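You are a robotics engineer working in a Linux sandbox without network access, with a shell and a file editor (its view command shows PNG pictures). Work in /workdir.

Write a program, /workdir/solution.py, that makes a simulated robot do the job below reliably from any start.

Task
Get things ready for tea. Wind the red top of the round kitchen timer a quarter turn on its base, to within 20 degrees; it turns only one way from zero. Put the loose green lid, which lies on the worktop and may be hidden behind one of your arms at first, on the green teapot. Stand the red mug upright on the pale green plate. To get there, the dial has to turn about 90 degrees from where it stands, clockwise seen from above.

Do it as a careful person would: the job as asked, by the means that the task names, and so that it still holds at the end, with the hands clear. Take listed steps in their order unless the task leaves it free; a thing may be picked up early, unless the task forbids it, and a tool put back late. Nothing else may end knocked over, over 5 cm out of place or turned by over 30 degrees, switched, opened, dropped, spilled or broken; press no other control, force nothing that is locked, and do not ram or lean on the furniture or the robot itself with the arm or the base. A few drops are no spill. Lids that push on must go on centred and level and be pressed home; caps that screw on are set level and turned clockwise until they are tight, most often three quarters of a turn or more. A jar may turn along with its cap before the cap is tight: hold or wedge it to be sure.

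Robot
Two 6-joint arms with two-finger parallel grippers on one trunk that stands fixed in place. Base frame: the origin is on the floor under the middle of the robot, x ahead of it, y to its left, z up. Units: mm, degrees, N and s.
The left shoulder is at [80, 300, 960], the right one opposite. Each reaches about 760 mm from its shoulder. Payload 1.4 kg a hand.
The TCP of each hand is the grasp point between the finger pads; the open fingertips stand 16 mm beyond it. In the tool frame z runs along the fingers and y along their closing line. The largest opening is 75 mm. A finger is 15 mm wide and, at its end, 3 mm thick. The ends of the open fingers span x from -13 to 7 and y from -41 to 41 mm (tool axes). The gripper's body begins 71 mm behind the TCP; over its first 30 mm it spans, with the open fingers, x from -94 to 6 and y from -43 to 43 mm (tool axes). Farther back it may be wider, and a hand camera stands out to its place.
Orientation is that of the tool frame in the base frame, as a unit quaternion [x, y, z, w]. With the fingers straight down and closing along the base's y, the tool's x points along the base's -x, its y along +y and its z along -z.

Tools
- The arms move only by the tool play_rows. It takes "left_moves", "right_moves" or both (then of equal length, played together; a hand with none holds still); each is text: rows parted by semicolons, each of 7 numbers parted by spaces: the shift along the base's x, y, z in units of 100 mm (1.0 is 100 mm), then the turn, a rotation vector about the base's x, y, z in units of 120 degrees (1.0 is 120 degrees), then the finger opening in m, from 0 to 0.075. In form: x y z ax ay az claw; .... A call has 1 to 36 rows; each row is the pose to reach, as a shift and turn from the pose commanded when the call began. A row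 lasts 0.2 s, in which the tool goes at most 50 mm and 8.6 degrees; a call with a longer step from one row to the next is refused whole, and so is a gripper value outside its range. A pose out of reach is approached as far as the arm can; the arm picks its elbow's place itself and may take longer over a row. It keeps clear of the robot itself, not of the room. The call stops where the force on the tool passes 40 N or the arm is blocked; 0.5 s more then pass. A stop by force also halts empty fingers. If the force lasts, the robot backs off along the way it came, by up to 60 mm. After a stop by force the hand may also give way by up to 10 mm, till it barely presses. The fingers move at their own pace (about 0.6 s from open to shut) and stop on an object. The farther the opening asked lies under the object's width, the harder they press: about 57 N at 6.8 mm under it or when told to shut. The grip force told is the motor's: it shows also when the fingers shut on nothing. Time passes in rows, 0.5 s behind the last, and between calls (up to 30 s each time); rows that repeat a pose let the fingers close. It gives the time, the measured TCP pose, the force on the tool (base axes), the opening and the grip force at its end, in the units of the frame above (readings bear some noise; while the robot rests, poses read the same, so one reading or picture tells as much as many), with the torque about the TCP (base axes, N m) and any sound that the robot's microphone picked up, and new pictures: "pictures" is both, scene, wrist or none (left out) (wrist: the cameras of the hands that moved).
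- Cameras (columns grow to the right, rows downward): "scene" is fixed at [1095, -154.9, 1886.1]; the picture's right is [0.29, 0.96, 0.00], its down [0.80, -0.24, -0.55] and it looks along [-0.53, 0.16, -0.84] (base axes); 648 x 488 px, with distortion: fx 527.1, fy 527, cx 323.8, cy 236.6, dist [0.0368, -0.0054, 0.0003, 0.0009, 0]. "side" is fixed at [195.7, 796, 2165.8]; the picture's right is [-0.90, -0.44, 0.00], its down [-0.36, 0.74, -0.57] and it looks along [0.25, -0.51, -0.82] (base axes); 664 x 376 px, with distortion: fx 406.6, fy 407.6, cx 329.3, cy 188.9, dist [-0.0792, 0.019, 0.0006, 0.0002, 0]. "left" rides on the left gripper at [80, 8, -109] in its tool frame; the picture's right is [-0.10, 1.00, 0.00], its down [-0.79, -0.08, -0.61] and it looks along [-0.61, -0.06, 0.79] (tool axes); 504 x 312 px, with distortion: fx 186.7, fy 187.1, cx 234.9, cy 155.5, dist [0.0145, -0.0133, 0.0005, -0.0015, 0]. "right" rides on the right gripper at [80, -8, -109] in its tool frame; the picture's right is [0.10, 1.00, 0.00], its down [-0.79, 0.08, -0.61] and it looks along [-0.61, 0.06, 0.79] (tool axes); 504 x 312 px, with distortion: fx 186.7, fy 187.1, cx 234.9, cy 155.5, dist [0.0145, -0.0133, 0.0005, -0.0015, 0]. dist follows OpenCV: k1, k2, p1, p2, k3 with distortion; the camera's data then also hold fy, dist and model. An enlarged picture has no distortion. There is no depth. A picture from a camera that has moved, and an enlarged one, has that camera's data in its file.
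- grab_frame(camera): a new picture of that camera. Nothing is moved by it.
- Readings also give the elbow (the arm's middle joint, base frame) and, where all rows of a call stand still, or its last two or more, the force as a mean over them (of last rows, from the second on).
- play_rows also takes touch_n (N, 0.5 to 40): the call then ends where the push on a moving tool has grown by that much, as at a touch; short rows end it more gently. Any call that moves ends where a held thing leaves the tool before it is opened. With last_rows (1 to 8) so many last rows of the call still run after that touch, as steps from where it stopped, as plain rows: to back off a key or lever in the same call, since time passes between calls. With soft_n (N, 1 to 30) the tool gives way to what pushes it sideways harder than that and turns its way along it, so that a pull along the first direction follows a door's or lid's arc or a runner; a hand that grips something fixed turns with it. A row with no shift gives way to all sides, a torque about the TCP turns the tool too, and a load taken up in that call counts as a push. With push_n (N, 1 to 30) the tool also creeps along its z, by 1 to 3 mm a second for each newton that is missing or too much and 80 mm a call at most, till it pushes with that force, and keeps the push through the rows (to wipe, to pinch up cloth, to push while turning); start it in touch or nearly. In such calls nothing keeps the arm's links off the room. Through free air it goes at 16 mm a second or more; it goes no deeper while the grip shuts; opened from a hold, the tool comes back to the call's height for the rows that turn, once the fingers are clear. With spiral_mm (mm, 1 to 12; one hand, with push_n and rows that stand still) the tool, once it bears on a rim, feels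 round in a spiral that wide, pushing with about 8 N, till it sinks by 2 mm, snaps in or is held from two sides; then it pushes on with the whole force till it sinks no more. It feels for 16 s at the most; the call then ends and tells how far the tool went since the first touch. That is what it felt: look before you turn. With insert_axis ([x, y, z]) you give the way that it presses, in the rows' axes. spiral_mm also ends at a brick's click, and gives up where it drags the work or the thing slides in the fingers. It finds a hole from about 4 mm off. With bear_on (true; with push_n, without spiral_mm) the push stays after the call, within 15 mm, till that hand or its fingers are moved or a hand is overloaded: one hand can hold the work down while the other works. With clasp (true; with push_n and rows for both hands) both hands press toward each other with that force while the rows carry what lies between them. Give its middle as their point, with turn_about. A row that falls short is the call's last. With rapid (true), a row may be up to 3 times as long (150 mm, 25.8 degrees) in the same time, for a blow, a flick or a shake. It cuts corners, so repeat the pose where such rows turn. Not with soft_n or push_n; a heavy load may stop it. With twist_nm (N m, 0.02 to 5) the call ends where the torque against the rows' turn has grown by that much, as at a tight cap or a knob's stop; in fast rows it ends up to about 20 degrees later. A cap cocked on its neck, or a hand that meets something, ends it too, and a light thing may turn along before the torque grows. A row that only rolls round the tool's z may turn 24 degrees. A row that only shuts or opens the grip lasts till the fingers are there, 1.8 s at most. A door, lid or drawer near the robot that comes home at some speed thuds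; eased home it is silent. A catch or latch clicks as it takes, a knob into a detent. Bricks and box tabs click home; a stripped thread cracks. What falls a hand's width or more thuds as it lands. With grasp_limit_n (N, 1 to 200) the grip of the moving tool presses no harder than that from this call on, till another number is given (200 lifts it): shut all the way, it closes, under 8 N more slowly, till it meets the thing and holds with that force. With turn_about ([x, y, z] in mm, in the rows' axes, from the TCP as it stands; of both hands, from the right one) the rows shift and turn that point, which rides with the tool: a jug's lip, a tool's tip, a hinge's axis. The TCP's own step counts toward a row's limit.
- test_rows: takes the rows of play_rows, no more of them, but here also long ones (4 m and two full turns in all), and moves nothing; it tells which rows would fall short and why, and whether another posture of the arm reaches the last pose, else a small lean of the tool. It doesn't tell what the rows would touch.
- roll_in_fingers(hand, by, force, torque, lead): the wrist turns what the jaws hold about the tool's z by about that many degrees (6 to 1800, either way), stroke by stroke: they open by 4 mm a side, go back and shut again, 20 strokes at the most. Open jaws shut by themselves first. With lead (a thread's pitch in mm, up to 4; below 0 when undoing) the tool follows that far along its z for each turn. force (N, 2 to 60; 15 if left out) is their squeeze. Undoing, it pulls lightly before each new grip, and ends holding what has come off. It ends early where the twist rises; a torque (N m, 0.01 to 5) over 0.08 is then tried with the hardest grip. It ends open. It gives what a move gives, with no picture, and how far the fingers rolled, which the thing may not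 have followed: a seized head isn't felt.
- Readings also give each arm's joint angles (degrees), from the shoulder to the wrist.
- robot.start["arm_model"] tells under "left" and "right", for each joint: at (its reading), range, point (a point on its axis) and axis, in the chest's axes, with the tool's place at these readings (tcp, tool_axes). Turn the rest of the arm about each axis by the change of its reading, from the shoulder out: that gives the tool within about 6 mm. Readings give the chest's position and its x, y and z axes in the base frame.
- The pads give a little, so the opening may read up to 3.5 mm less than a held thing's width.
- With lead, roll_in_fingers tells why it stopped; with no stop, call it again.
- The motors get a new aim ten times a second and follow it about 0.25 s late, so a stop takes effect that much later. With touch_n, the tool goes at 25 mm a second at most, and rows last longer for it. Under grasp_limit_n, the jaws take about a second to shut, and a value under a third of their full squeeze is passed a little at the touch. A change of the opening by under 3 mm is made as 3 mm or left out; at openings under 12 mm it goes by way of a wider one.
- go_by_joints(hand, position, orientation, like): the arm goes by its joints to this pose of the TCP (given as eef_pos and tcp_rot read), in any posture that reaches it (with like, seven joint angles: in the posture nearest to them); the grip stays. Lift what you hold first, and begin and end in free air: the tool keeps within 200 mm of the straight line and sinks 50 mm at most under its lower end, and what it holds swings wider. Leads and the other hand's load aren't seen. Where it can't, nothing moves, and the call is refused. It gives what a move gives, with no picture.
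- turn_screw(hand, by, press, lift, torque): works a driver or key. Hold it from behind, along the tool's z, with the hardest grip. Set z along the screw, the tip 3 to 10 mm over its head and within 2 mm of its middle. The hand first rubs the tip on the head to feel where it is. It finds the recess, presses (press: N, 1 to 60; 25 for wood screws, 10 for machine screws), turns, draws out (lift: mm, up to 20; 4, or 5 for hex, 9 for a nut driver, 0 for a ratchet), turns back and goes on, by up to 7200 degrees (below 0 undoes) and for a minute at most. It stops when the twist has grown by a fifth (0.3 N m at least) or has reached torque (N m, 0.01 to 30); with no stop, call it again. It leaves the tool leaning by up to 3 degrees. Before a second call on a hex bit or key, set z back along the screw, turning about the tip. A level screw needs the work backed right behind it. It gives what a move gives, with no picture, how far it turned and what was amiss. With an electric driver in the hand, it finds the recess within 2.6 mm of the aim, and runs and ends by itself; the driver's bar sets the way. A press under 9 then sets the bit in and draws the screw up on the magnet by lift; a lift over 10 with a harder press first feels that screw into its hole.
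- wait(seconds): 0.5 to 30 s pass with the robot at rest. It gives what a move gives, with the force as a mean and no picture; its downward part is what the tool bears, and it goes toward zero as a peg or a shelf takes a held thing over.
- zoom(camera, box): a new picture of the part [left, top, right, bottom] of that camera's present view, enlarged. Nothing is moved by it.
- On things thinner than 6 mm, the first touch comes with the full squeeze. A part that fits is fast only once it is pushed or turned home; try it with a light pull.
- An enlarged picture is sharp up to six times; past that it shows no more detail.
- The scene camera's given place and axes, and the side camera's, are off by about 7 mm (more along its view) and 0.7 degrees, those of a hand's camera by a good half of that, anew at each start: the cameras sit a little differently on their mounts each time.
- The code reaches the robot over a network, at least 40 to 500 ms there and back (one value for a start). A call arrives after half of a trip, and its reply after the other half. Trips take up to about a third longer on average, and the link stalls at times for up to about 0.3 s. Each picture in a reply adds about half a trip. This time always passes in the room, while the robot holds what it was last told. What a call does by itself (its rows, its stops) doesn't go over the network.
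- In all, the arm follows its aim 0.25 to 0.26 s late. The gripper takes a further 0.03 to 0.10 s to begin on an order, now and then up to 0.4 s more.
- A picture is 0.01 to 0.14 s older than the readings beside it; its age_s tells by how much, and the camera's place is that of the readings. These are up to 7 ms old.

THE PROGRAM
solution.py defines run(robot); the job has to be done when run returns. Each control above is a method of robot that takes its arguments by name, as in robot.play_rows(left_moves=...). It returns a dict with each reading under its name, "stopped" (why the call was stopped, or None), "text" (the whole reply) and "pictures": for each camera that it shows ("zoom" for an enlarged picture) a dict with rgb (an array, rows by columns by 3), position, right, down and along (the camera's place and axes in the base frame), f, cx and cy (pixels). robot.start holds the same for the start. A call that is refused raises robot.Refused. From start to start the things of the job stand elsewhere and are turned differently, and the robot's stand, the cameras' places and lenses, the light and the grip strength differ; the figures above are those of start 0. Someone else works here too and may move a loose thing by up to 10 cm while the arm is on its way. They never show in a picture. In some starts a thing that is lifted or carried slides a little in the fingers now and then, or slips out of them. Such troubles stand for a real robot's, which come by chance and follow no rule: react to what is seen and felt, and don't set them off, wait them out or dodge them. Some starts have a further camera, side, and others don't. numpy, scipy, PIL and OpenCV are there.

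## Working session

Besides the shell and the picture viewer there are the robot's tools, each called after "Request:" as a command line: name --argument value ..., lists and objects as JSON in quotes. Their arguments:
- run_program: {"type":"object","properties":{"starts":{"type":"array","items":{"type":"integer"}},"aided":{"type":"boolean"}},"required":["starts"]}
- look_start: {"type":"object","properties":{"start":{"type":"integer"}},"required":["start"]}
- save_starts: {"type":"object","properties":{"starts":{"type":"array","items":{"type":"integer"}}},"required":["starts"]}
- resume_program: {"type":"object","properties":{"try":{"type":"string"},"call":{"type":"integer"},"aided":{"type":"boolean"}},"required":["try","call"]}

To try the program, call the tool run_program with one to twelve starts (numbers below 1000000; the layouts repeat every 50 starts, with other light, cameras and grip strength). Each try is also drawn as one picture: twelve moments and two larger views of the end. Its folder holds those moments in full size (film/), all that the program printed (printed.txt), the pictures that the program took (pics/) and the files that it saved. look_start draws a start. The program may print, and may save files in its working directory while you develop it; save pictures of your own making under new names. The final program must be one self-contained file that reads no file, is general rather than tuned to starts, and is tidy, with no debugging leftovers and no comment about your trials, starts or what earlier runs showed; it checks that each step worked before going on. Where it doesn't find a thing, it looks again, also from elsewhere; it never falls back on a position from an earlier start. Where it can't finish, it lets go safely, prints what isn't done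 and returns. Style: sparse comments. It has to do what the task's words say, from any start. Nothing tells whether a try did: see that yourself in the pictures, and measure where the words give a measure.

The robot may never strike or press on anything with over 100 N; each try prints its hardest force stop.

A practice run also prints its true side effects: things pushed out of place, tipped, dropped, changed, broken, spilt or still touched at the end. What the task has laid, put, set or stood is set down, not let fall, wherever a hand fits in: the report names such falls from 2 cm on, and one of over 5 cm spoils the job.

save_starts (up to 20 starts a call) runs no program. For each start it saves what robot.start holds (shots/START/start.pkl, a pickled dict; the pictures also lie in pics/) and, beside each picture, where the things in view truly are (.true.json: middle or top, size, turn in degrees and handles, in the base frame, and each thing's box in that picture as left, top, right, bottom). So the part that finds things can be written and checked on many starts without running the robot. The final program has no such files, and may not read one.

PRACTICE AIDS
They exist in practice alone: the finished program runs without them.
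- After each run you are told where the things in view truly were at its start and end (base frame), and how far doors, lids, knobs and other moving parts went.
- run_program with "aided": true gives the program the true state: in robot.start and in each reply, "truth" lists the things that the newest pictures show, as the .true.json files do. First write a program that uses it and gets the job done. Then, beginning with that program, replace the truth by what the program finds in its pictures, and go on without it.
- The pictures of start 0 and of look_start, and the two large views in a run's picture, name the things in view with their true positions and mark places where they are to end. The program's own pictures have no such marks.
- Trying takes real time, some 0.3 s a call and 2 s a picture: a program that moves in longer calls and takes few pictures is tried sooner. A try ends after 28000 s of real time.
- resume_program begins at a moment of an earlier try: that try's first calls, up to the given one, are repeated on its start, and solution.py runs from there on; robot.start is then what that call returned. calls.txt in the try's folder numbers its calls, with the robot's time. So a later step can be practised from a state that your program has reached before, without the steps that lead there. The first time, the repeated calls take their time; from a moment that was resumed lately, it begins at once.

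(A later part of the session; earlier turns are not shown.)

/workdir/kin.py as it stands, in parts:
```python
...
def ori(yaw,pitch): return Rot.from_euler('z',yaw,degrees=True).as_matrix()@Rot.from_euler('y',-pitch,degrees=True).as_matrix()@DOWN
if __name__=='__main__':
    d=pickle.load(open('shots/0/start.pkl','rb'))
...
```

View /workdir/runs/003_start0/film.png

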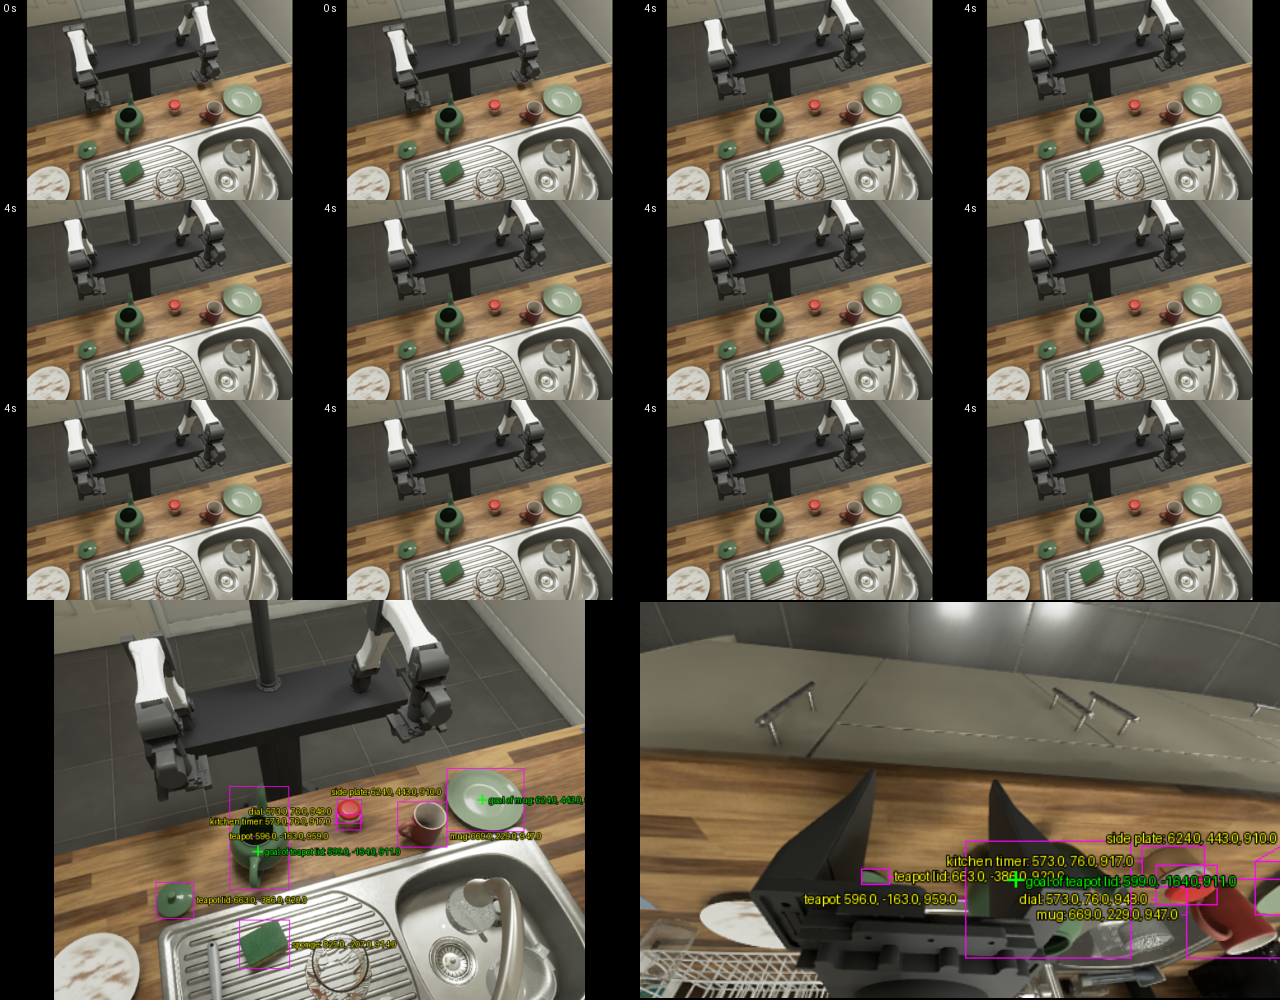

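```bash
cd /workdir; cat > lib0.py <<'E'
import numpy as np, cv2, pickle
from scipy.spatial.transform import Rotation as Rot
DOWN=np.diag([-1.,1,-1])
def ori(yaw,pitch): return Rot.from_euler('z',yaw,degrees=True).as_matrix()@Rot.from_euler('y',-pitch,degrees=True).as_matrix()@DOWN
def project(p,X):
    d=np.asarray(X,float)-p['position']
    x=d@p['right']/(d@p['along']);y=d@p['down']/(d@p['along'])
    if 'dist' in p:
        k1,k2,p1,p2,k3=p['dist'];r2=x*x+y*y;k=1+k1*r2+k2*r2*r2
        x,y=x*k+2*p1*x*y+p2*(r2+2*x*x),y*k+p1*(r2+2*y*y)+2*p2*x*y
    return np.stack([p['f']*x+p['cx'],p.get('fy',p['f'])*y+p['cy']],-1)
class B:
    def __init__(s,robot):
        s.r=robot;s.s=robot.start;s.w={'left':.075,'right':.075};s.pics=dict(robot.start['pictures']);s.log=[]
        s.T={t['name']:t for t in robot.start.get('truth',[])}
    def upd(s,r):
        if 'left_eef_pos' in r: s.s=r
        for c,p in r['pictures'].items(): s.pics[c]=p
        for t in r.get('truth',[]): s.T[t['name']]=t
        return r
    def pose(s,h): return np.array(s.s[h+'_eef_pos']),Rot.from_quat(s.s[h+'_tcp_rot']).as_matrix()
    def move(s,h,p,R,w=None,step=30,astep=6,quiet=False,**k):
        p0,R0=s.pose(h);d=np.array(p)-p0;a=np.degrees(Rot.from_matrix(R@R0.T).as_rotvec())
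        if w is not None:s.w[h]=w
        n=int(max(1,np.ceil(np.linalg.norm(d)/step),np.ceil(np.linalg.norm(a)/astep)))
        rows=';'.join(' '.join(f'{v:.5f}' for v in [*(d*i/n/100),*(a*i/n/120),s.w[h]]) for i in range(1,n+1))
        r=s.upd(s.r.play_rows(**{h+'_moves':rows},**k))
        p1,R1=s.pose(h)
        if not quiet: print(h,'to',np.round(p,1),'err',np.round(p1-p,1),np.round(np.degrees(Rot.from_matrix(R1@R.T).as_rotvec()),1),'F',r[h+'_force'],r[h+'_torque'],'w',r[h+'_gripper_width'],r[h+'_finger_force'],r['stopped'],[(k,v) for k,v in r.items() if 'reach' in k or 'sound' in k])
        return r
    def zoom(s,cam,X,size,name=None):
        p=s.pics[cam];u=project(p,X);h=size*p['f']/np.linalg.norm(np.array(X)-p['position'])/2
        H,W=p['rgb'].shape[:2]
        box=[max(0,u[0]-h),max(0,u[1]-h*H/W),min(W,u[0]+h),min(H,u[1]+h*H/W)]
        z=s.r.zoom(camera=cam,box=[int(v) for v in box])['pictures']['zoom']
        if name: cv2.imwrite(name+'.png',z['rgb'][:,:,::-1])
        return z
    def shot(s,cam,name):
        r=s.upd(s.r.grab_frame(camera=cam));p=r['pictures'][cam]
        cv2.imwrite(name+'.png',p['rgb'][:,:,::-1])
        s.log.append((name,p,{k:v for k,v in s.s.items() if k not in('pictures','arm_model')},dict(s.T)))
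        pickle.dump(s.log,open('log.pkl','wb'))
        return p
def radial(h,X): return np.degrees(np.arctan2(X[1]-(300 if h=='left' else -300),X[0]-60))
E
cat > exp1.py <<'E'
def run(robot):
    b=B(robot)
    for h in ['left','right']:
        p,R=b.pose(h)
        b.move(h,p+[-30,0,90],R)
        b.move(h,p+[0,0,200],ori(0,50))
        b.move(h,p+[0,0,200],ori(0,50))
    b.shot('left','l0');b.shot('right','r0');b.shot('scene','s0')
    for cam in ['scene','side']:
        for h in ['left','right']:
            b.zoom(cam,b.pose(h)[0]+[-70,0,40],360,f'g_{cam}_{h}')
    c=np.array(b.T['dial']['centre']);h='left';yaw=radial(h,c);R=ori(yaw,50)
    u=np.array([np.cos(np.radians(yaw)),np.sin(np.radians(yaw)),0])
    for i,(bk,up) in enumerate([(100,80),(50,40),(45,10)]):
        b.move(h,c-u*bk+[0,0,up],R);b.move(h,c-u*bk+[0,0,up],R)
        b.shot(h,f'l{i+1}')
    b.zoom(h,c,120,'lz')
    b.zoom('scene',c-u*80,300,'sz');b.zoom('side',c-u*80,300,'sz2')
    c=np.array(b.T['teapot lid']['handles'][0]);h='right';yaw=radial(h,c);R=ori(yaw,50)
    u=np.array([np.cos(np.radians(yaw)),np.sin(np.radians(yaw)),0])
    for i,(bk,up) in enumerate([(100,130),(50,50),(25,15)]):
        b.move(h,c-u*bk+[0,0,up],R);b.move(h,c-u*bk+[0,0,up],R)
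        b.shot(h,f'r{i+1}')
    b.zoom(h,c,120,'rz')
    print(robot.wait(seconds=1)['text'])
E
cat lib0.py exp1.py > solution.py
cat > mont.py <<'E'
import sys,cv2,numpy as np,os
def mont(files,cols=3,w=600,out='/workdir/m0.png',lab=True):
    ims=[]
    for f in files:
        i=cv2.imread(f) if isinstance(f,str) else f
        if i is None: print('missing',f);continue
        i=cv2.resize(i,(w,int(w*i.shape[0]/i.shape[1])),interpolation=cv2.INTER_AREA if w<i.shape[1] else cv2.INTER_CUBIC)
        if isinstance(f,str) and lab: cv2.putText(i,os.path.basename(f)[:-4],(4,16),0,0.5,(0,255,255),1)
        ims.append(i)
    rows=[]
    for k in range(0,len(ims),cols):
        r=ims[k:k+cols];H=max(i.shape[0] for i in r)
        r=[cv2.copyMakeBorder(i,0,H-i.shape[0],0,0,0) for i in r]+[np.zeros((H,w,3),np.uint8)]*(cols-len(r))
        rows.append(np.hstack(r))
    cv2.imwrite(out,np.vstack(rows))
if __name__=='__main__': mont(sys.argv[3:],int(sys.argv[1]),int(sys.argv[2]))
E
```

```text
(no output)
```

Request:
run_program --starts '[0]' --aided true

```text
start 0: the program ran to its end; ended at 31 s after 36 calls; force stops 0; side effects: none; picture: runs/004_start0/film.png
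truly, at the start (base frame, mm): dial middle [573.0, 76.0, 948.0], turned to 0.0 degrees (shut 0.0, open 355.0); teapot lid middle [663.0, -386.0, 920.0], turned -42.0 degrees; teapot middle [596.0, -163.0, 959.0], turned -17.0 degrees; mug middle [669.0, 229.0, 947.0], turned -91.0 degrees; side plate middle [624.0, 443.0, 910.0], turned -79.0 degrees; kitchen timer middle [573.0, 76.0, 917.0], turned -14.0 degrees; sponge middle [825.0, -207.0, 914.0]
truly, at the end (base frame, mm): dial middle [573.0, 76.0, 948.0], turned to 0.0 degrees (shut 0.0, open 355.0); teapot lid middle [663.0, -386.0, 920.0], turned -42.0 degrees; teapot middle [596.0, -163.0, 959.0], turned -17.0 degrees; mug middle [669.0, 229.0, 947.0], turned -91.0 degrees; side plate middle [624.0, 443.0, 910.0], turned -79.0 degrees; kitchen timer middle [573.0, 76.0, 917.0], turned -14.0 degrees; greasy plate middle [795.0, -570.0, 910.0], turned -90.0 degrees; sponge middle [825.0, -207.0, 914.0]; dish brush middle [910.0, -322.0, 917.0], turned -2.0 degrees; coupe glass middle [884.0, 271.0, 837.0], turned -90.0 degrees; tumbler middle [845.0, -760.0, 946.0], turned -90.0 degrees; stained mug middle [1025.0, -223.0, 945.0], turned -140.0 degrees; spray rocker middle [897.0, 216.0, 1151.0], turned to 0.0 degrees (shut 12.0, open 0.0); cut glass carafe middle [944.0, -77.0, 994.0], turned -82.0 degrees; spray head middle [913.0, 204.0, 1139.0], slid to -0.0 (shut 0.0, open 150.0); jam spoon middle [874.0, 317.0, 764.0], turned -169.0 degrees
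truly, parts that move: dial turns from 0 (shut) to 355 (open) degrees: 0 at the start, 0 to 0 on the way, 0 at the end; spray rocker turns from 12 (shut) to 0 (open) degrees: 0 at the start, 0 to 0 on the way, 0 at the end; spray head slides from 0 (shut) to 150 (open) mm: -0 at the start, -0 to -0 on the way, -0 at the end
3] err [-2.2 -0.1  5.6] [ 0.1 -0.2  0.2] F [3.4, 0.6, 4.3] [0.01, 0.11, 0.0] w 75.0 0.0 None []
right to [ 393.5 -297.6 1084.3] err [-0.5  0.5  0.3] [ 0.1 -0.3  0.3] F [2.4, -1.1, 3.9] [0.0, 0.1, 0.03] w 75.0 0.1 None []
left to [ 481.4  116.  1028. ] err [-4.8  2.  -3.1] [-0.   0.1  0.5] F [-5.0, 3.0, -1.9] [0.05, 0.11, -0.01] w 75.0 0.0 None []
left to [ 481.4  116.  1028. ] err [ 3.2 -2.1  2.7] [-0.4 -0.6 -0.2] F [-0.9, 0.7, 0.1] [-0.01, 0.05, 0.09] w 75.0 0.1 None []
left to [527.2  96.  988. ] err [-4.3 -0.3  0.1] [ 0.   0.4 -0.3] F [-5.8, 2.8, -1.6] [0.05, 0.09, -0.01] w 75.0 0.1 None []
left to [527.2  96.  988. ] err [ 0.6 -0.8 -0.8] [-0.1  0.3 -0.2] F [-4.4, 1.7, -1.0] [0.03, 0.07, 0.02] w 75.0 0.0 None []
left to [531.8  94.  958. ] err [ 4.2 -2.   8.1] [-0.6 -1.  -0.2] F [0.6, 0.4, 2.4] [0.0, 0.11, 0.04] w 75.0 0.1 None []
left to [531.8  94.  958. ] err [-0.1  2.  -1.2] [ 0.1  0.  -0.1] F [0.8, -1.0, 1.7] [0.0, 0.1, 0.02] w 75.0 0.1 None []
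right to [ 564.  -371.9 1066. ] err [0.6 0.5 0. ] [-0.2 -0.4  0.2] F [-8.3, 1.9, -5.2] [0.01, -0.04, -0.01] w 75.0 0.1 None []
right to [ 564.  -371.9 1066. ] err [1.  0.7 1.5] [-0.1 -0.4 -0. ] F [-4.2, 1.2, -1.0] [-0.01, -0.06, 0.01] w 75.0 0.0 None []
right to [ 613.5 -378.9  986. ] err [ 0.1 -0.1  6.8] [ 0.   0.1 -0.1] F [2.7, -0.2, 3.4] [-0.02, 0.12, 0.0] w 75.0 0.2 None []
right to [ 613.5 -378.9  986. ] err [-0.8  0.1 -1.3] [ 0.1  0.3 -0.1] F [0.4, 0.1, 1.7] [0.0, 0.11, 0.04] w 75.0 0.1 None []
right to [ 638.3 -382.5  951. ] err [-3.2 -0.  -7. ] [ 0.1  1.2 -0.1] F [-7.8, 1.0, -0.8] [0.01, 0.15, 0.02] w 75.0 0.0 None []
right to [ 638.3 -382.5  951. ] err [ 2.4 -0.6 -2. ] [ 0.  -0.5 -0.2] F [-2.5, 0.8, 0.1] [-0.04, 0.08, -0.07] w 75.0 0.0 None []
clock: 30.6
left_eef_pos: [531.3, 96.2, 955.7]
left_tcp_rot: [0.186, 0.888, -0.086, 0.412]
left_force: [-0.2, -0.5, 1.2]
left_mean force: [0.11, -0.37, 1.65]
left_torque: [-0.02, 0.07, 0.02]
left_gripper_width: 75.0
left_finger_force: 0.1
left_joint angles: [23.3, 20.8, 0.0, 97.2, 12.2, 89.8, -0.2]
left_elbow: [165.0, 255.0, 1207.0]
right_eef_pos: [640.8, -383.1, 949.2]
right_tcp_rot: [0.066, 0.902, -0.03, 0.425]
right_force: [-2.7, 0.7, -1.5]
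right_mean force: [-3.26, 0.42, -1.09]
right_torque: [-0.01, 0.02, -0.02]
right_gripper_width: 75.0
right_finger_force: 0.0
right_joint angles: [-8.1, 37.1, 0.0, 74.4, 18.0, 90.0, 0.2]
right_elbow: [238.0, -325.0, 1170.1]
chest position: [-0.1, -0.0, 960.2]
chest axes: [[1.0, 0.0, 0.0], [0.0, 1.0, 0.0], [0.0, 0.0, 1.0]]
```

```bash
cd /workdir/runs/004_start0; python3 ../../mont.py 3 620 g_scene_left.png g_scene_right.png g_side_left.png g_side_right.png sz.png sz2.png; cp ../../m0.png ../../m1.png;  python3 ../../mont.py 3 620 l0.png l1.png l2.png l3.png lz.png r0.png r1.png r2.png r3.png rz.png
```

```text
(no output)
```

View /workdir/m1.png

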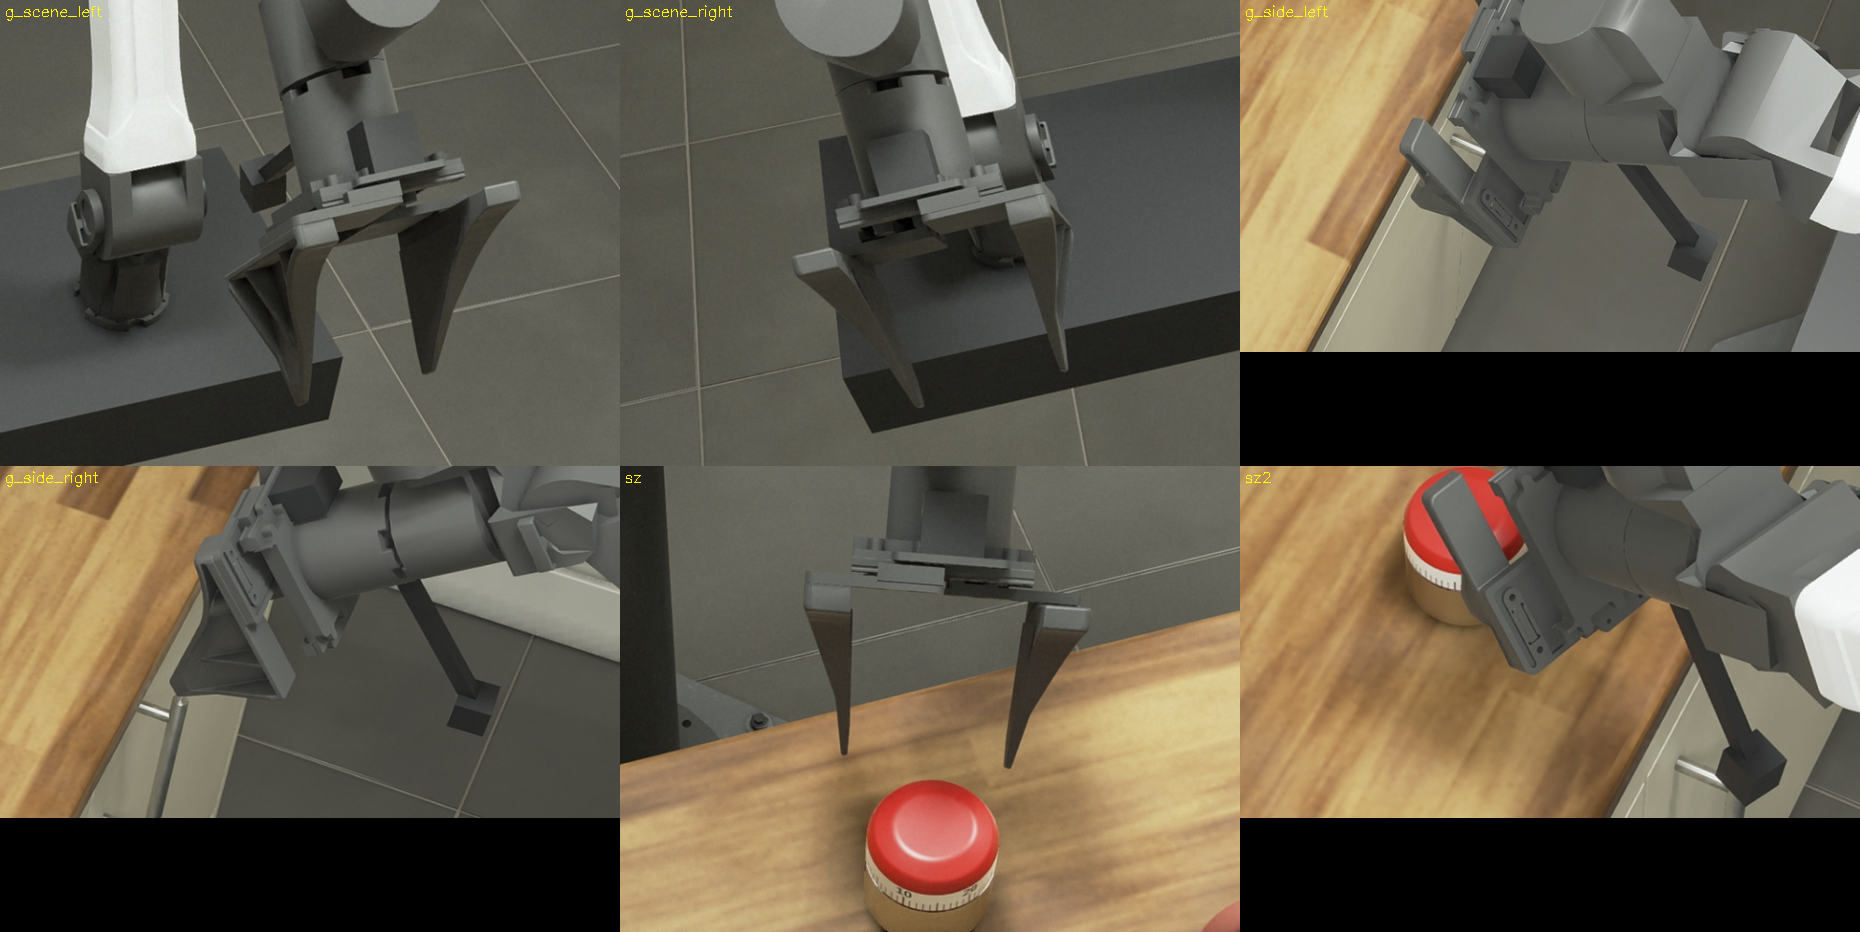

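View /workdir/m0.png

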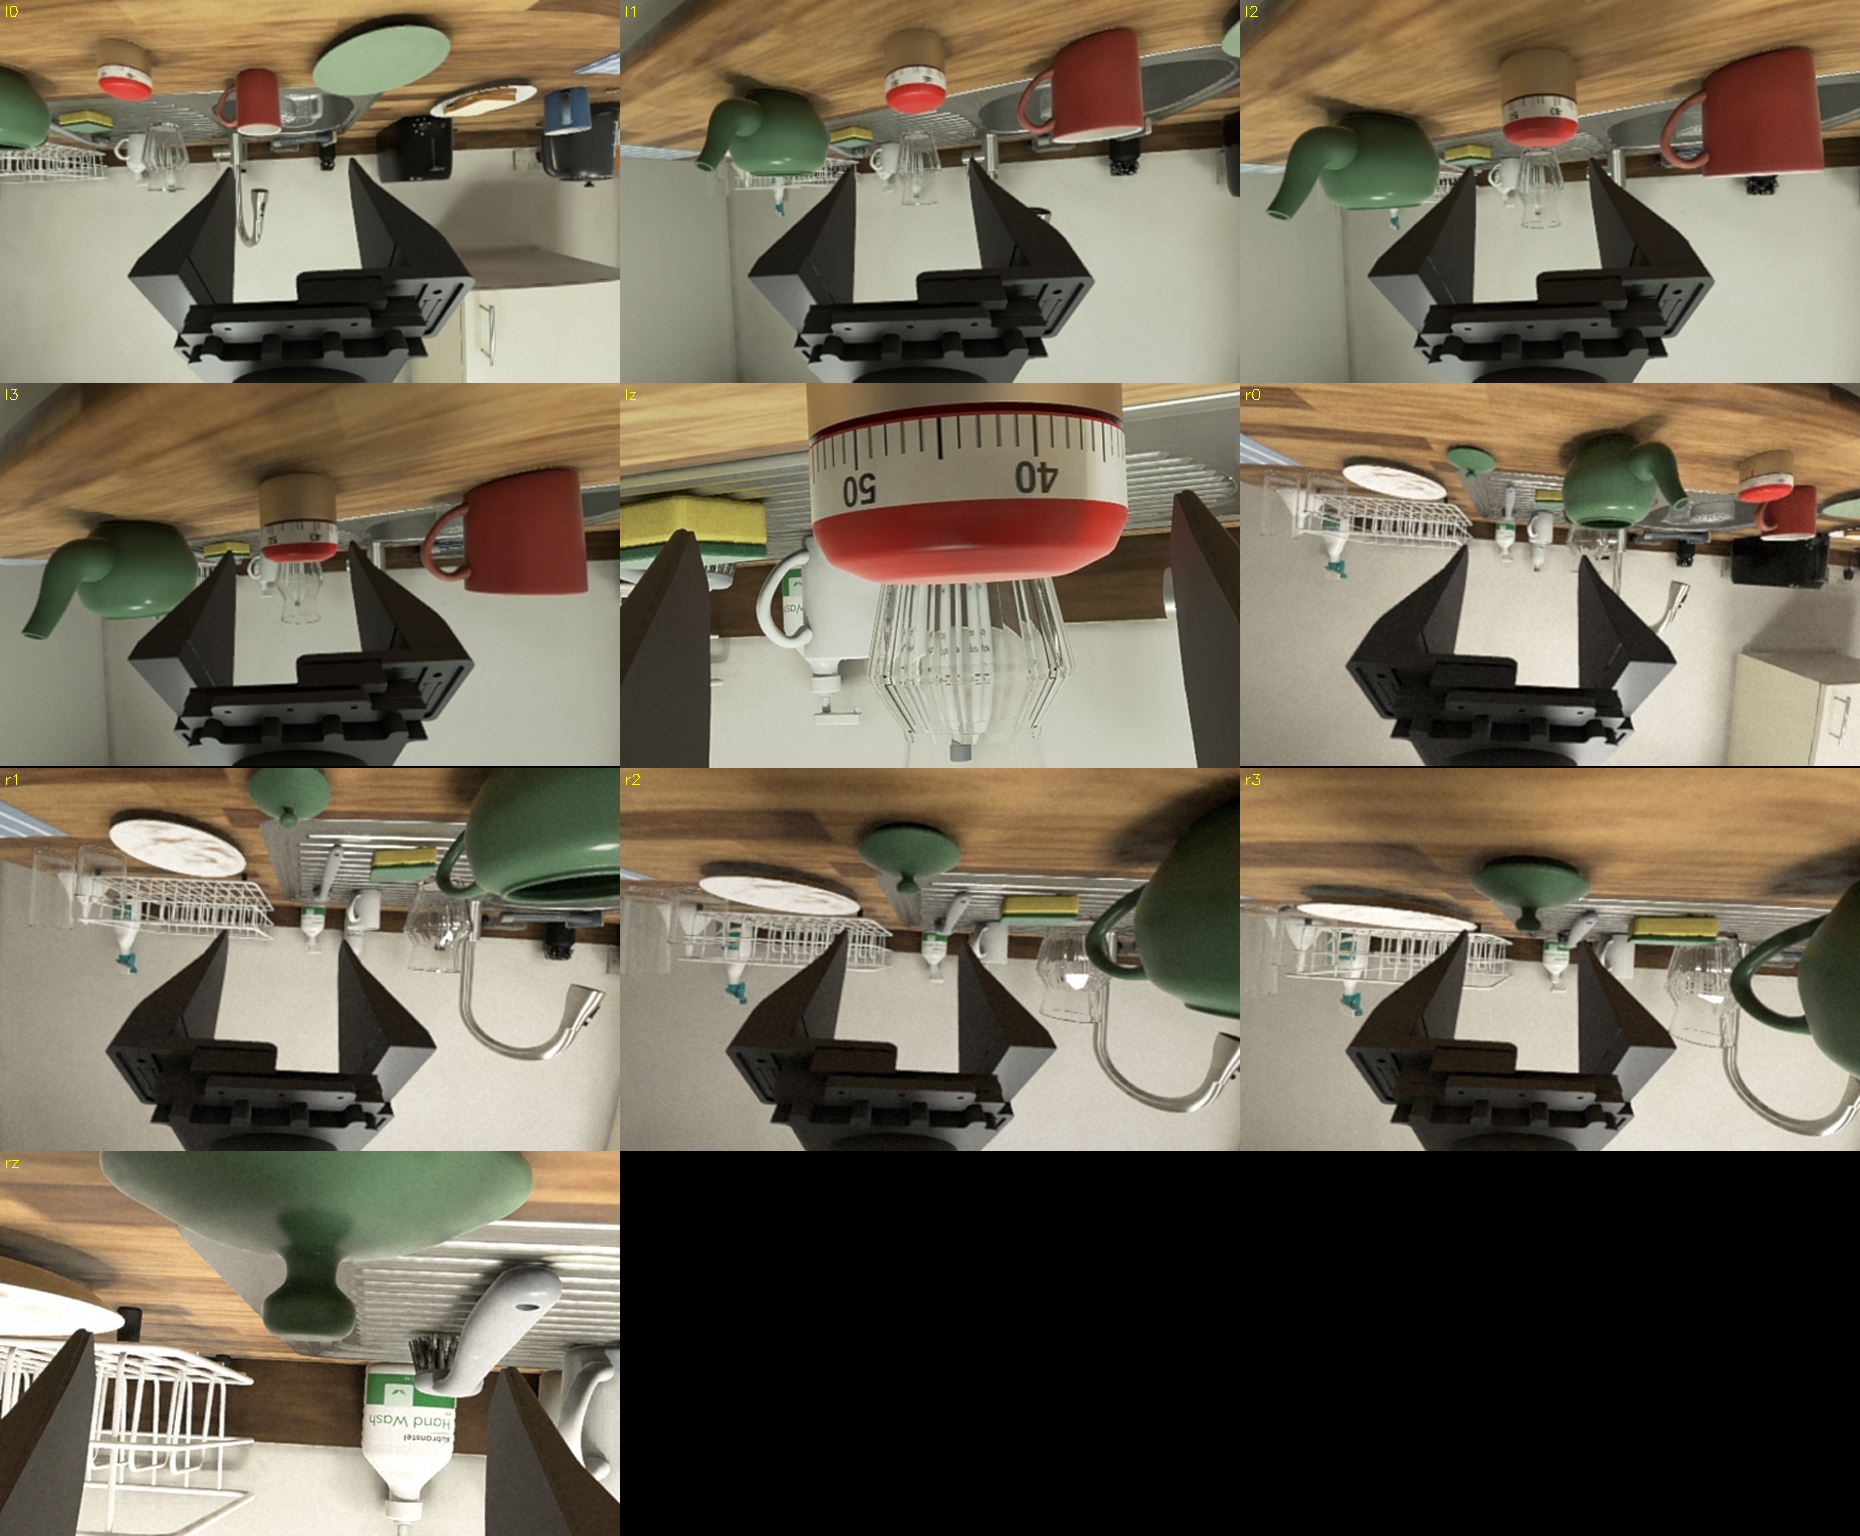

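```bash
cd /workdir; cat > exp2.py <<'E'
def run(robot):
    b=B(robot)
    h='left'
    p,R=b.pose(h)
    b.move(h,p+[-30,0,90],R)
    b.move(h,p+[0,0,200],ori(0,50))
    c=np.array(b.T['dial']['centre']);y0=radial(h,c);yaw=y0+25;R=ori(yaw,50)
    b.move(h,c+[0,0,80],R);b.move(h,c+[0,0,40],R);b.move(h,c+[0,0,40],R);b.shot(h,'l0')
    b.move(h,c+[0,0,2],R,step=8);b.move(h,c+[0,0,2],R);b.shot(h,'l1');b.zoom(h,c,120,'lz1');b.zoom('scene',c,200,'sz1')
    p,R=b.pose(h)
    b.move(h,p,R,w=0.0,grasp_limit_n=25);b.shot(h,'l2');b.zoom(h,c,120,'lz2')
    for k in range(5):
        p1,R1=b.pose(h)
        b.move(h,p1,Rot.from_euler('z',-10,degrees=True).as_matrix()@R1,astep=2.5,pictures='scene')
        print(b.T['dial']['now'],b.T['kitchen timer'])
    b.shot(h,'l3');b.zoom(h,c,120,'lz3');b.zoom('scene',c,200,'sz3')
    p,R=b.pose(h)
    b.move(h,p,R,w=0.075);b.move(h,p+[0,0,50],R,pictures='scene')
    print(b.T['dial']['now'],b.T['kitchen timer'])
    for k in range(3):
        robot.wait(seconds=30);b.shot('scene','s');print(b.T['dial']['now'])
E
cat lib0.py exp2.py > solution.py
```

```text
(no output)
```

Request:
run_program --starts '[0]' --aided true

```text
start 0: the program ran to its end; ended at 119 s after 30 calls; force stops 0; side effects: none; picture: runs/005_start0/film.png
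truly, at the start (base frame, mm): dial middle [573.0, 76.0, 948.0], turned to 0.0 degrees (shut 0.0, open 355.0); teapot lid middle [663.0, -386.0, 920.0], turned -42.0 degrees; teapot middle [596.0, -163.0, 959.0], turned -17.0 degrees; mug middle [669.0, 229.0, 947.0], turned -91.0 degrees; side plate middle [624.0, 443.0, 910.0], turned -79.0 degrees; kitchen timer middle [573.0, 76.0, 917.0], turned -14.0 degrees; sponge middle [825.0, -207.0, 914.0]
truly, at the end (base frame, mm): dial middle [571.0, 61.0, 948.0], turned to 3.8 degrees (shut 0.0, open 355.0); teapot lid middle [663.0, -386.0, 920.0], turned -42.0 degrees; teapot middle [596.0, -163.0, 959.0], turned -17.0 degrees; mug middle [669.0, 229.0, 947.0], turned -91.0 degrees; side plate middle [624.0, 443.0, 910.0], turned -79.0 degrees; kitchen timer middle [571.0, 61.0, 917.0], turned -51.0 degrees; sponge middle [825.0, -207.0, 914.0]; spray rocker middle [897.0, 216.0, 1151.0], turned to 0.0 degrees (shut 12.0, open 0.0); spray head middle [913.0, 204.0, 1139.0], slid to -0.0 (shut 0.0, open 150.0); cut glass carafe middle [944.0, -77.0, 994.0], turned -82.0 degrees; pause button middle [906.0, 210.0, 1177.0], slid to -0.0 (shut 3.0, open 0.0); coupe glass middle [884.0, 271.0, 837.0], turned -90.0 degrees; jam spoon middle [874.0, 317.0, 764.0], turned -169.0 degrees
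truly, parts that move: dial turns from 0 (shut) to 355 (open) degrees: 0 at the start, 0 to 13.5 on the way, 3.8 at the end; spray rocker turns from 12 (shut) to 0 (open) degrees: 0 at the start, 0 to 0 on the way, 0 at the end; spray head slides from 0 (shut) to 150 (open) mm: -0 at the start, -0 to -0 on the way, -0 at the end; pause button slides from 3 (shut) to 0 (open) mm: -0 at the start, -0 to -0 on the way, -0 at the end
t to [ 573.   76. 1028.] err [-0.7  0.9  3.4] [-0.1 -0.8 -0.6] F [-7.6, 5.7, -4.9] [-0.01, -0.06, -0.08] w 75.0 0.0 None []
left to [573.  76. 988.] err [ 2.  -0.1  4.7] [-0.2 -0.2  0.1] F [0.7, -0.4, 2.2] [0.07, 0.14, -0.05] w 75.0 0.0 None []
left to [573.  76. 988.] err [-0.2  0.9 -4.6] [0.  0.3 0.1] F [3.5, -1.9, 2.1] [0.04, 0.11, -0.05] w 75.0 0.0 None []
left to [573.  76. 950.] err [-0.6  0.8  2.4] [-0.1 -0.2  0.2] F [-4.0, 3.7, 0.4] [-0.05, 0.06, -0.06] w 75.0 0.0 None []
left to [573.  76. 950.] err [ 0.2  0.2 -0.4] [-0.1 -0.2  0.2] F [-1.4, 1.2, 1.8] [0.01, 0.11, -0.05] w 75.0 0.0 None []
left to [573.2  76.2 949.6] err [ 0.1  0.7 -0.6] [ 0.3 -0.   0.1] F [-2.1, 2.9, 1.0] [-0.04, 0.06, -0.07] w 61.2 21.6 None []
left to [573.3  76.9 949. ] err [ 4.9 -3.2 -0.3] [-0.1 -1.2  0.9] F [2.6, -1.4, 1.1] [-0.04, 0.11, 0.08] w 61.2 22.3 None []
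0.2 {'name': 'kitchen timer', 'centre': [578.0, 66.0, 918.0], 'size': [62.0, 62.0, 34.0], 'yaw': -23.0, 'tilt': 1, 'foot_top_z': [900.0, 935.0]}
left to [578.2  73.7 948.7] err [ 1.3 -2.8  0.3] [-0.2 -0.2  0.2] F [2.9, -0.8, -0.1] [-0.08, -0.02, 0.13] w 61.2 22.0 None []
2.2 {'name': 'kitchen timer', 'centre': [579.0, 63.0, 918.0], 'size': [62.0, 62.0, 34.0], 'yaw': -31.0, 'tilt': 1, 'foot_top_z': [900.0, 936.0]}
left to [579.5  70.9 949. ] err [ 0.7 -0.5  0.9] [ 0.1 -0.3 -0.6] F [3.8, -2.2, 0.9] [-0.06, 0.04, 0.12] w 61.2 21.3 None []
7.2 {'name': 'kitchen timer', 'centre': [580.0, 62.0, 918.0], 'size': [62.0, 62.0, 34.0], 'yaw': -37.0, 'tilt': 2, 'foot_top_z': [900.0, 937.0]}
left to [580.2  70.4 949.9] err [-3.7  0.8  0.7] [ 0.1  0.1 -0.2] F [-8.2, 2.0, -0.3] [-0.13, -0.08, 0.11] w 61.2 21.4 None []
11.3 {'name': 'kitchen timer', 'centre': [575.0, 62.0, 919.0], 'size': [62.0, 62.0, 34.0], 'yaw': -43.0, 'tilt': 3, 'foot_top_z': [900.0, 937.0]}
left to [576.5  71.2 950.6] err [-2.3 -0.1  1.6] [ 0.5 -0.   0.1] F [-0.9, -0.8, -0.3] [-0.15, 0.02, 0.1] w 61.2 21.7 None []
13.5 {'name': 'kitchen timer', 'centre': [572.0, 62.0, 919.0], 'size': [62.0, 62.0, 34.0], 'yaw': -50.0, 'tilt': 4, 'foot_top_z': [899.0, 939.0]}
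left to [574.2  71.1 952.2] err [-1.   0.4 -0.9] [ 0.3  0.1 -0.3] F [-3.1, 0.1, 0.3] [-0.04, -0.07, 0.02] w 75.0 0.2 None []
left to [ 574.2   71.1 1002.2] err [-0.3  0.6 -5.6] [ 0.7  1.2 -0.3] F [-7.8, 1.7, -2.9] [0.0, -0.09, 0.05] w 75.0 0.1 None []
13.1 {'name': 'kitchen timer', 'centre': [571.0, 61.0, 917.0], 'size': [62.0, 62.0, 34.0], 'yaw': -51.0, 'tilt': 0, 'foot_top_z': [900.0, 934.0]}
10.0
6.9
3.8
```

```bash
cd /workdir/runs/005_start0; cat printed.txt; python3 ../../mont.py 3 500 l0.png l1.png l2.png lz1.png lz2.png lz3.png sz1.png sz3.png l3.png
```

```text
left to [363.5 300.8 979.5] err [-0.9  0.8 -5.1] [0.  0.7 0.2] F [-1.1, -0.9, -2.9] [-0.03, -0.08, 0.02] w 75.0 0.0 None []
left to [ 393.5  300.8 1089.5] err [ 1.3 -0.4  5.6] [ 0.3 -0.1 -0. ] F [0.8, 0.0, 1.5] [0.03, 0.08, -0.02] w 75.0 0.1 None []
left to [ 573.   76. 1028.] err [-0.7  0.9  3.4] [-0.1 -0.8 -0.6] F [-7.6, 5.7, -4.9] [-0.01, -0.06, -0.08] w 75.0 0.0 None []
left to [573.  76. 988.] err [ 2.  -0.1  4.7] [-0.2 -0.2  0.1] F [0.7, -0.4, 2.2] [0.07, 0.14, -0.05] w 75.0 0.0 None []
left to [573.  76. 988.] err [-0.2  0.9 -4.6] [0.  0.3 0.1] F [3.5, -1.9, 2.1] [0.04, 0.11, -0.05] w 75.0 0.0 None []
left to [573.  76. 950.] err [-0.6  0.8  2.4] [-0.1 -0.2  0.2] F [-4.0, 3.7, 0.4] [-0.05, 0.06, -0.06] w 75.0 0.0 None []
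left to [573.  76. 950.] err [ 0.2  0.2 -0.4] [-0.1 -0.2  0.2] F [-1.4, 1.2, 1.8] [0.01, 0.11, -0.05] w 75.0 0.0 None []
left to [573.2  76.2 949.6] err [ 0.1  0.7 -0.6] [ 0.3 -0.   0.1] F [-2.1, 2.9, 1.0] [-0.04, 0.06, -0.07] w 61.2 21.6 None []
left to [573.3  76.9 949. ] err [ 4.9 -3.2 -0.3] [-0.1 -1.2  0.9] F [2.6, -1.4, 1.1] [-0.04, 0.11, 0.08] w 61.2 22.3 None []
0.2 {'name': 'kitchen timer', 'centre': [578.0, 66.0, 918.0], 'size': [62.0, 62.0, 34.0], 'yaw': -23.0, 'tilt': 1, 'foot_top_z': [900.0, 935.0]}
left to [578.2  73.7 948.7] err [ 1.3 -2.8  0.3] [-0.2 -0.2  0.2] F [2.9, -0.8, -0.1] [-0.08, -0.02, 0.13] w 61.2 22.0 None []
2.2 {'name': 'kitchen timer', 'centre': [579.0, 63.0, 918.0], 'size': [62.0, 62.0, 34.0], 'yaw': -31.0, 'tilt': 1, 'foot_top_z': [900.0, 936.0]}
left to [579.5  70.9 949. ] err [ 0.7 -0.5  0.9] [ 0.1 -0.3 -0.6] F [3.8, -2.2, 0.9] [-0.06, 0.04, 0.12] w 61.2 21.3 None []
7.2 {'name': 'kitchen timer', 'centre': [580.0, 62.0, 918.0], 'size': [62.0, 62.0, 34.0], 'yaw': -37.0, 'tilt': 2, 'foot_top_z': [900.0, 937.0]}
left to [580.2  70.4 949.9] err [-3.7  0.8  0.7] [ 0.1  0.1 -0.2] F [-8.2, 2.0, -0.3] [-0.13, -0.08, 0.11] w 61.2 21.4 None []
11.3 {'name': 'kitchen timer', 'centre': [575.0, 62.0, 919.0], 'size': [62.0, 62.0, 34.0], 'yaw': -43.0, 'tilt': 3, 'foot_top_z': [900.0, 937.0]}
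left to [576.5  71.2 950.6] err [-2.3 -0.1  1.6] [ 0.5 -0.   0.1] F [-0.9, -0.8, -0.3] [-0.15, 0.02, 0.1] w 61.2 21.7 None []
13.5 {'name': 'kitchen timer', 'centre': [572.0, 62.0, 919.0], 'size': [62.0, 62.0, 34.0], 'yaw': -50.0, 'tilt': 4, 'foot_top_z': [899.0, 939.0]}
left to [574.2  71.1 952.2] err [-1.   0.4 -0.9] [ 0.3  0.1 -0.3] F [-3.1, 0.1, 0.3] [-0.04, -0.07, 0.02] w 75.0 0.2 None []
left to [ 574.2   71.1 1002.2] err [-0.3  0.6 -5.6] [ 0.7  1.2 -0.3] F [-7.8, 1.7, -2.9] [0.0, -0.09, 0.05] w 75.0 0.1 None []
13.1 {'name': 'kitchen timer', 'centre': [571.0, 61.0, 917.0], 'size': [62.0, 62.0, 34.0], 'yaw': -51.0, 'tilt': 0, 'foot_top_z': [900.0, 934.0]}
10.0
6.9
3.8
```

View /workdir/m0.png

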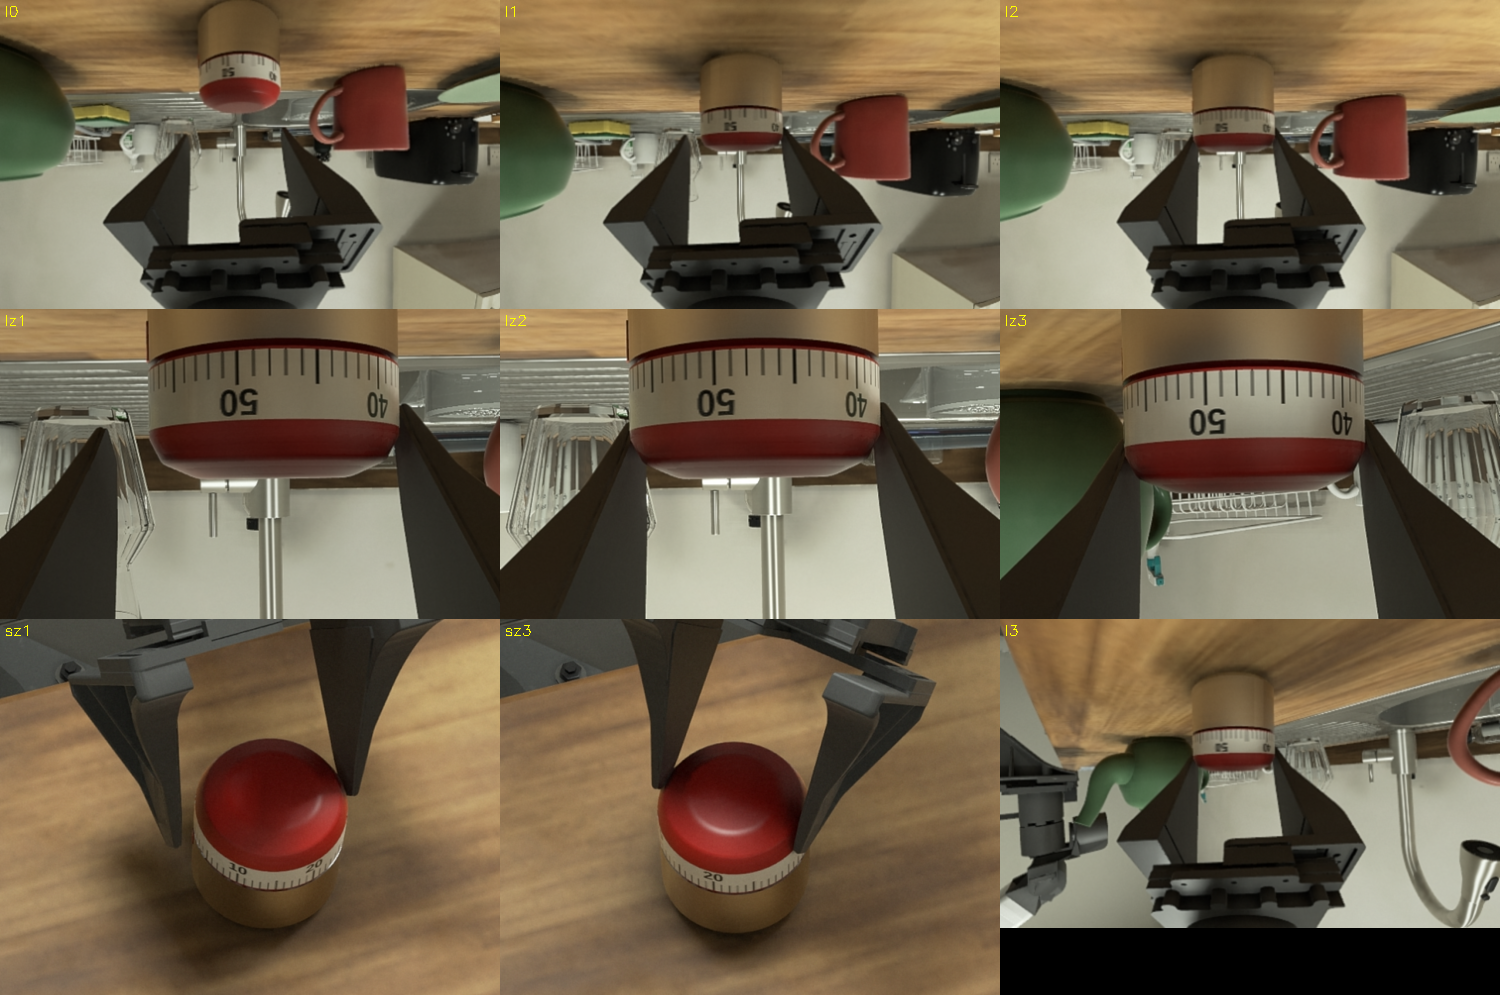

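```bash
cd /workdir; cat > exp2.py <<'E'
def run(robot):
    b=B(robot)
    h='left'
    p,R=b.pose(h)
    b.move(h,p+[-30,0,90],R)
    b.move(h,p+[0,0,200],ori(0,50))
    def rep(t):
        print(t,b.T['dial']['now'],{k:b.T['kitchen timer'][k] for k in ['centre','yaw','tilt']})
    for trial,push in enumerate([15,8,25,-15]):
        c=np.array(b.T['dial']['centre']);y0=radial(h,c);yaw=y0+25;R=ori(yaw,50)
        c=c+[0,-5,0]*np.array([0,-1,0])
        b.move(h,c+[0,0,40],R,quiet=True);b.move(h,c+[0,0,40],R,quiet=True)
        b.move(h,c+[0,0,0],R,step=8,quiet=True);b.move(h,c+[0,0,-1],R)
        p,R=b.pose(h)
        b.move(h,p,R,w=0.0,grasp_limit_n=200,pictures='scene');rep('shut')
        k=dict(push_n=push,insert_axis=[0,0,-1]) if push>0 else {}
        dz=0 if push>0 else push/100
        r=b.upd(robot.play_rows(left_moves=';'.join([f'0 0 {dz} 0 0 0 0']*5),pictures='scene',**k));print(r['text'][:330]);rep('pushed')
        b.zoom(h,c,120,f'lz{trial}a')
        r=b.upd(robot.play_rows(left_moves=';'.join(f'0 0 0 0 0 {-50*i/20/120} 0' for i in range(1,21)),pictures='scene',**k));print(r['text'] if trial==0 else r['text'][:330]);rep('turned')
        b.zoom(h,c,120,f'lz{trial}b')
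        p,R=b.pose(h)
        if push<0: b.upd(robot.play_rows(left_moves=';'.join([f'0 0 {-dz} 0 0 0 0']*3)))
        b.move(h,p,R,w=0.075);b.move(h,p+[0,0,50],R,pictures='scene');rep('let go')
        b.zoom('scene',b.T['dial']['centre'],150,f'sz{trial}')
    h='right'
    p,R=b.pose(h)
    b.move('left',[400,300,1090],ori(0,50))
    b.move(h,p+[-30,0,90],R)
    b.move(h,p+[0,0,200],ori(0,50))
    b.shot(h,'r0');b.zoom(h,b.T['dial']['centre'],200,'rz')
    b.zoom('side',b.T['dial']['centre'],150,f'sd')
E
cat lib0.py exp2.py > solution.py
```

```text
(no output)
```

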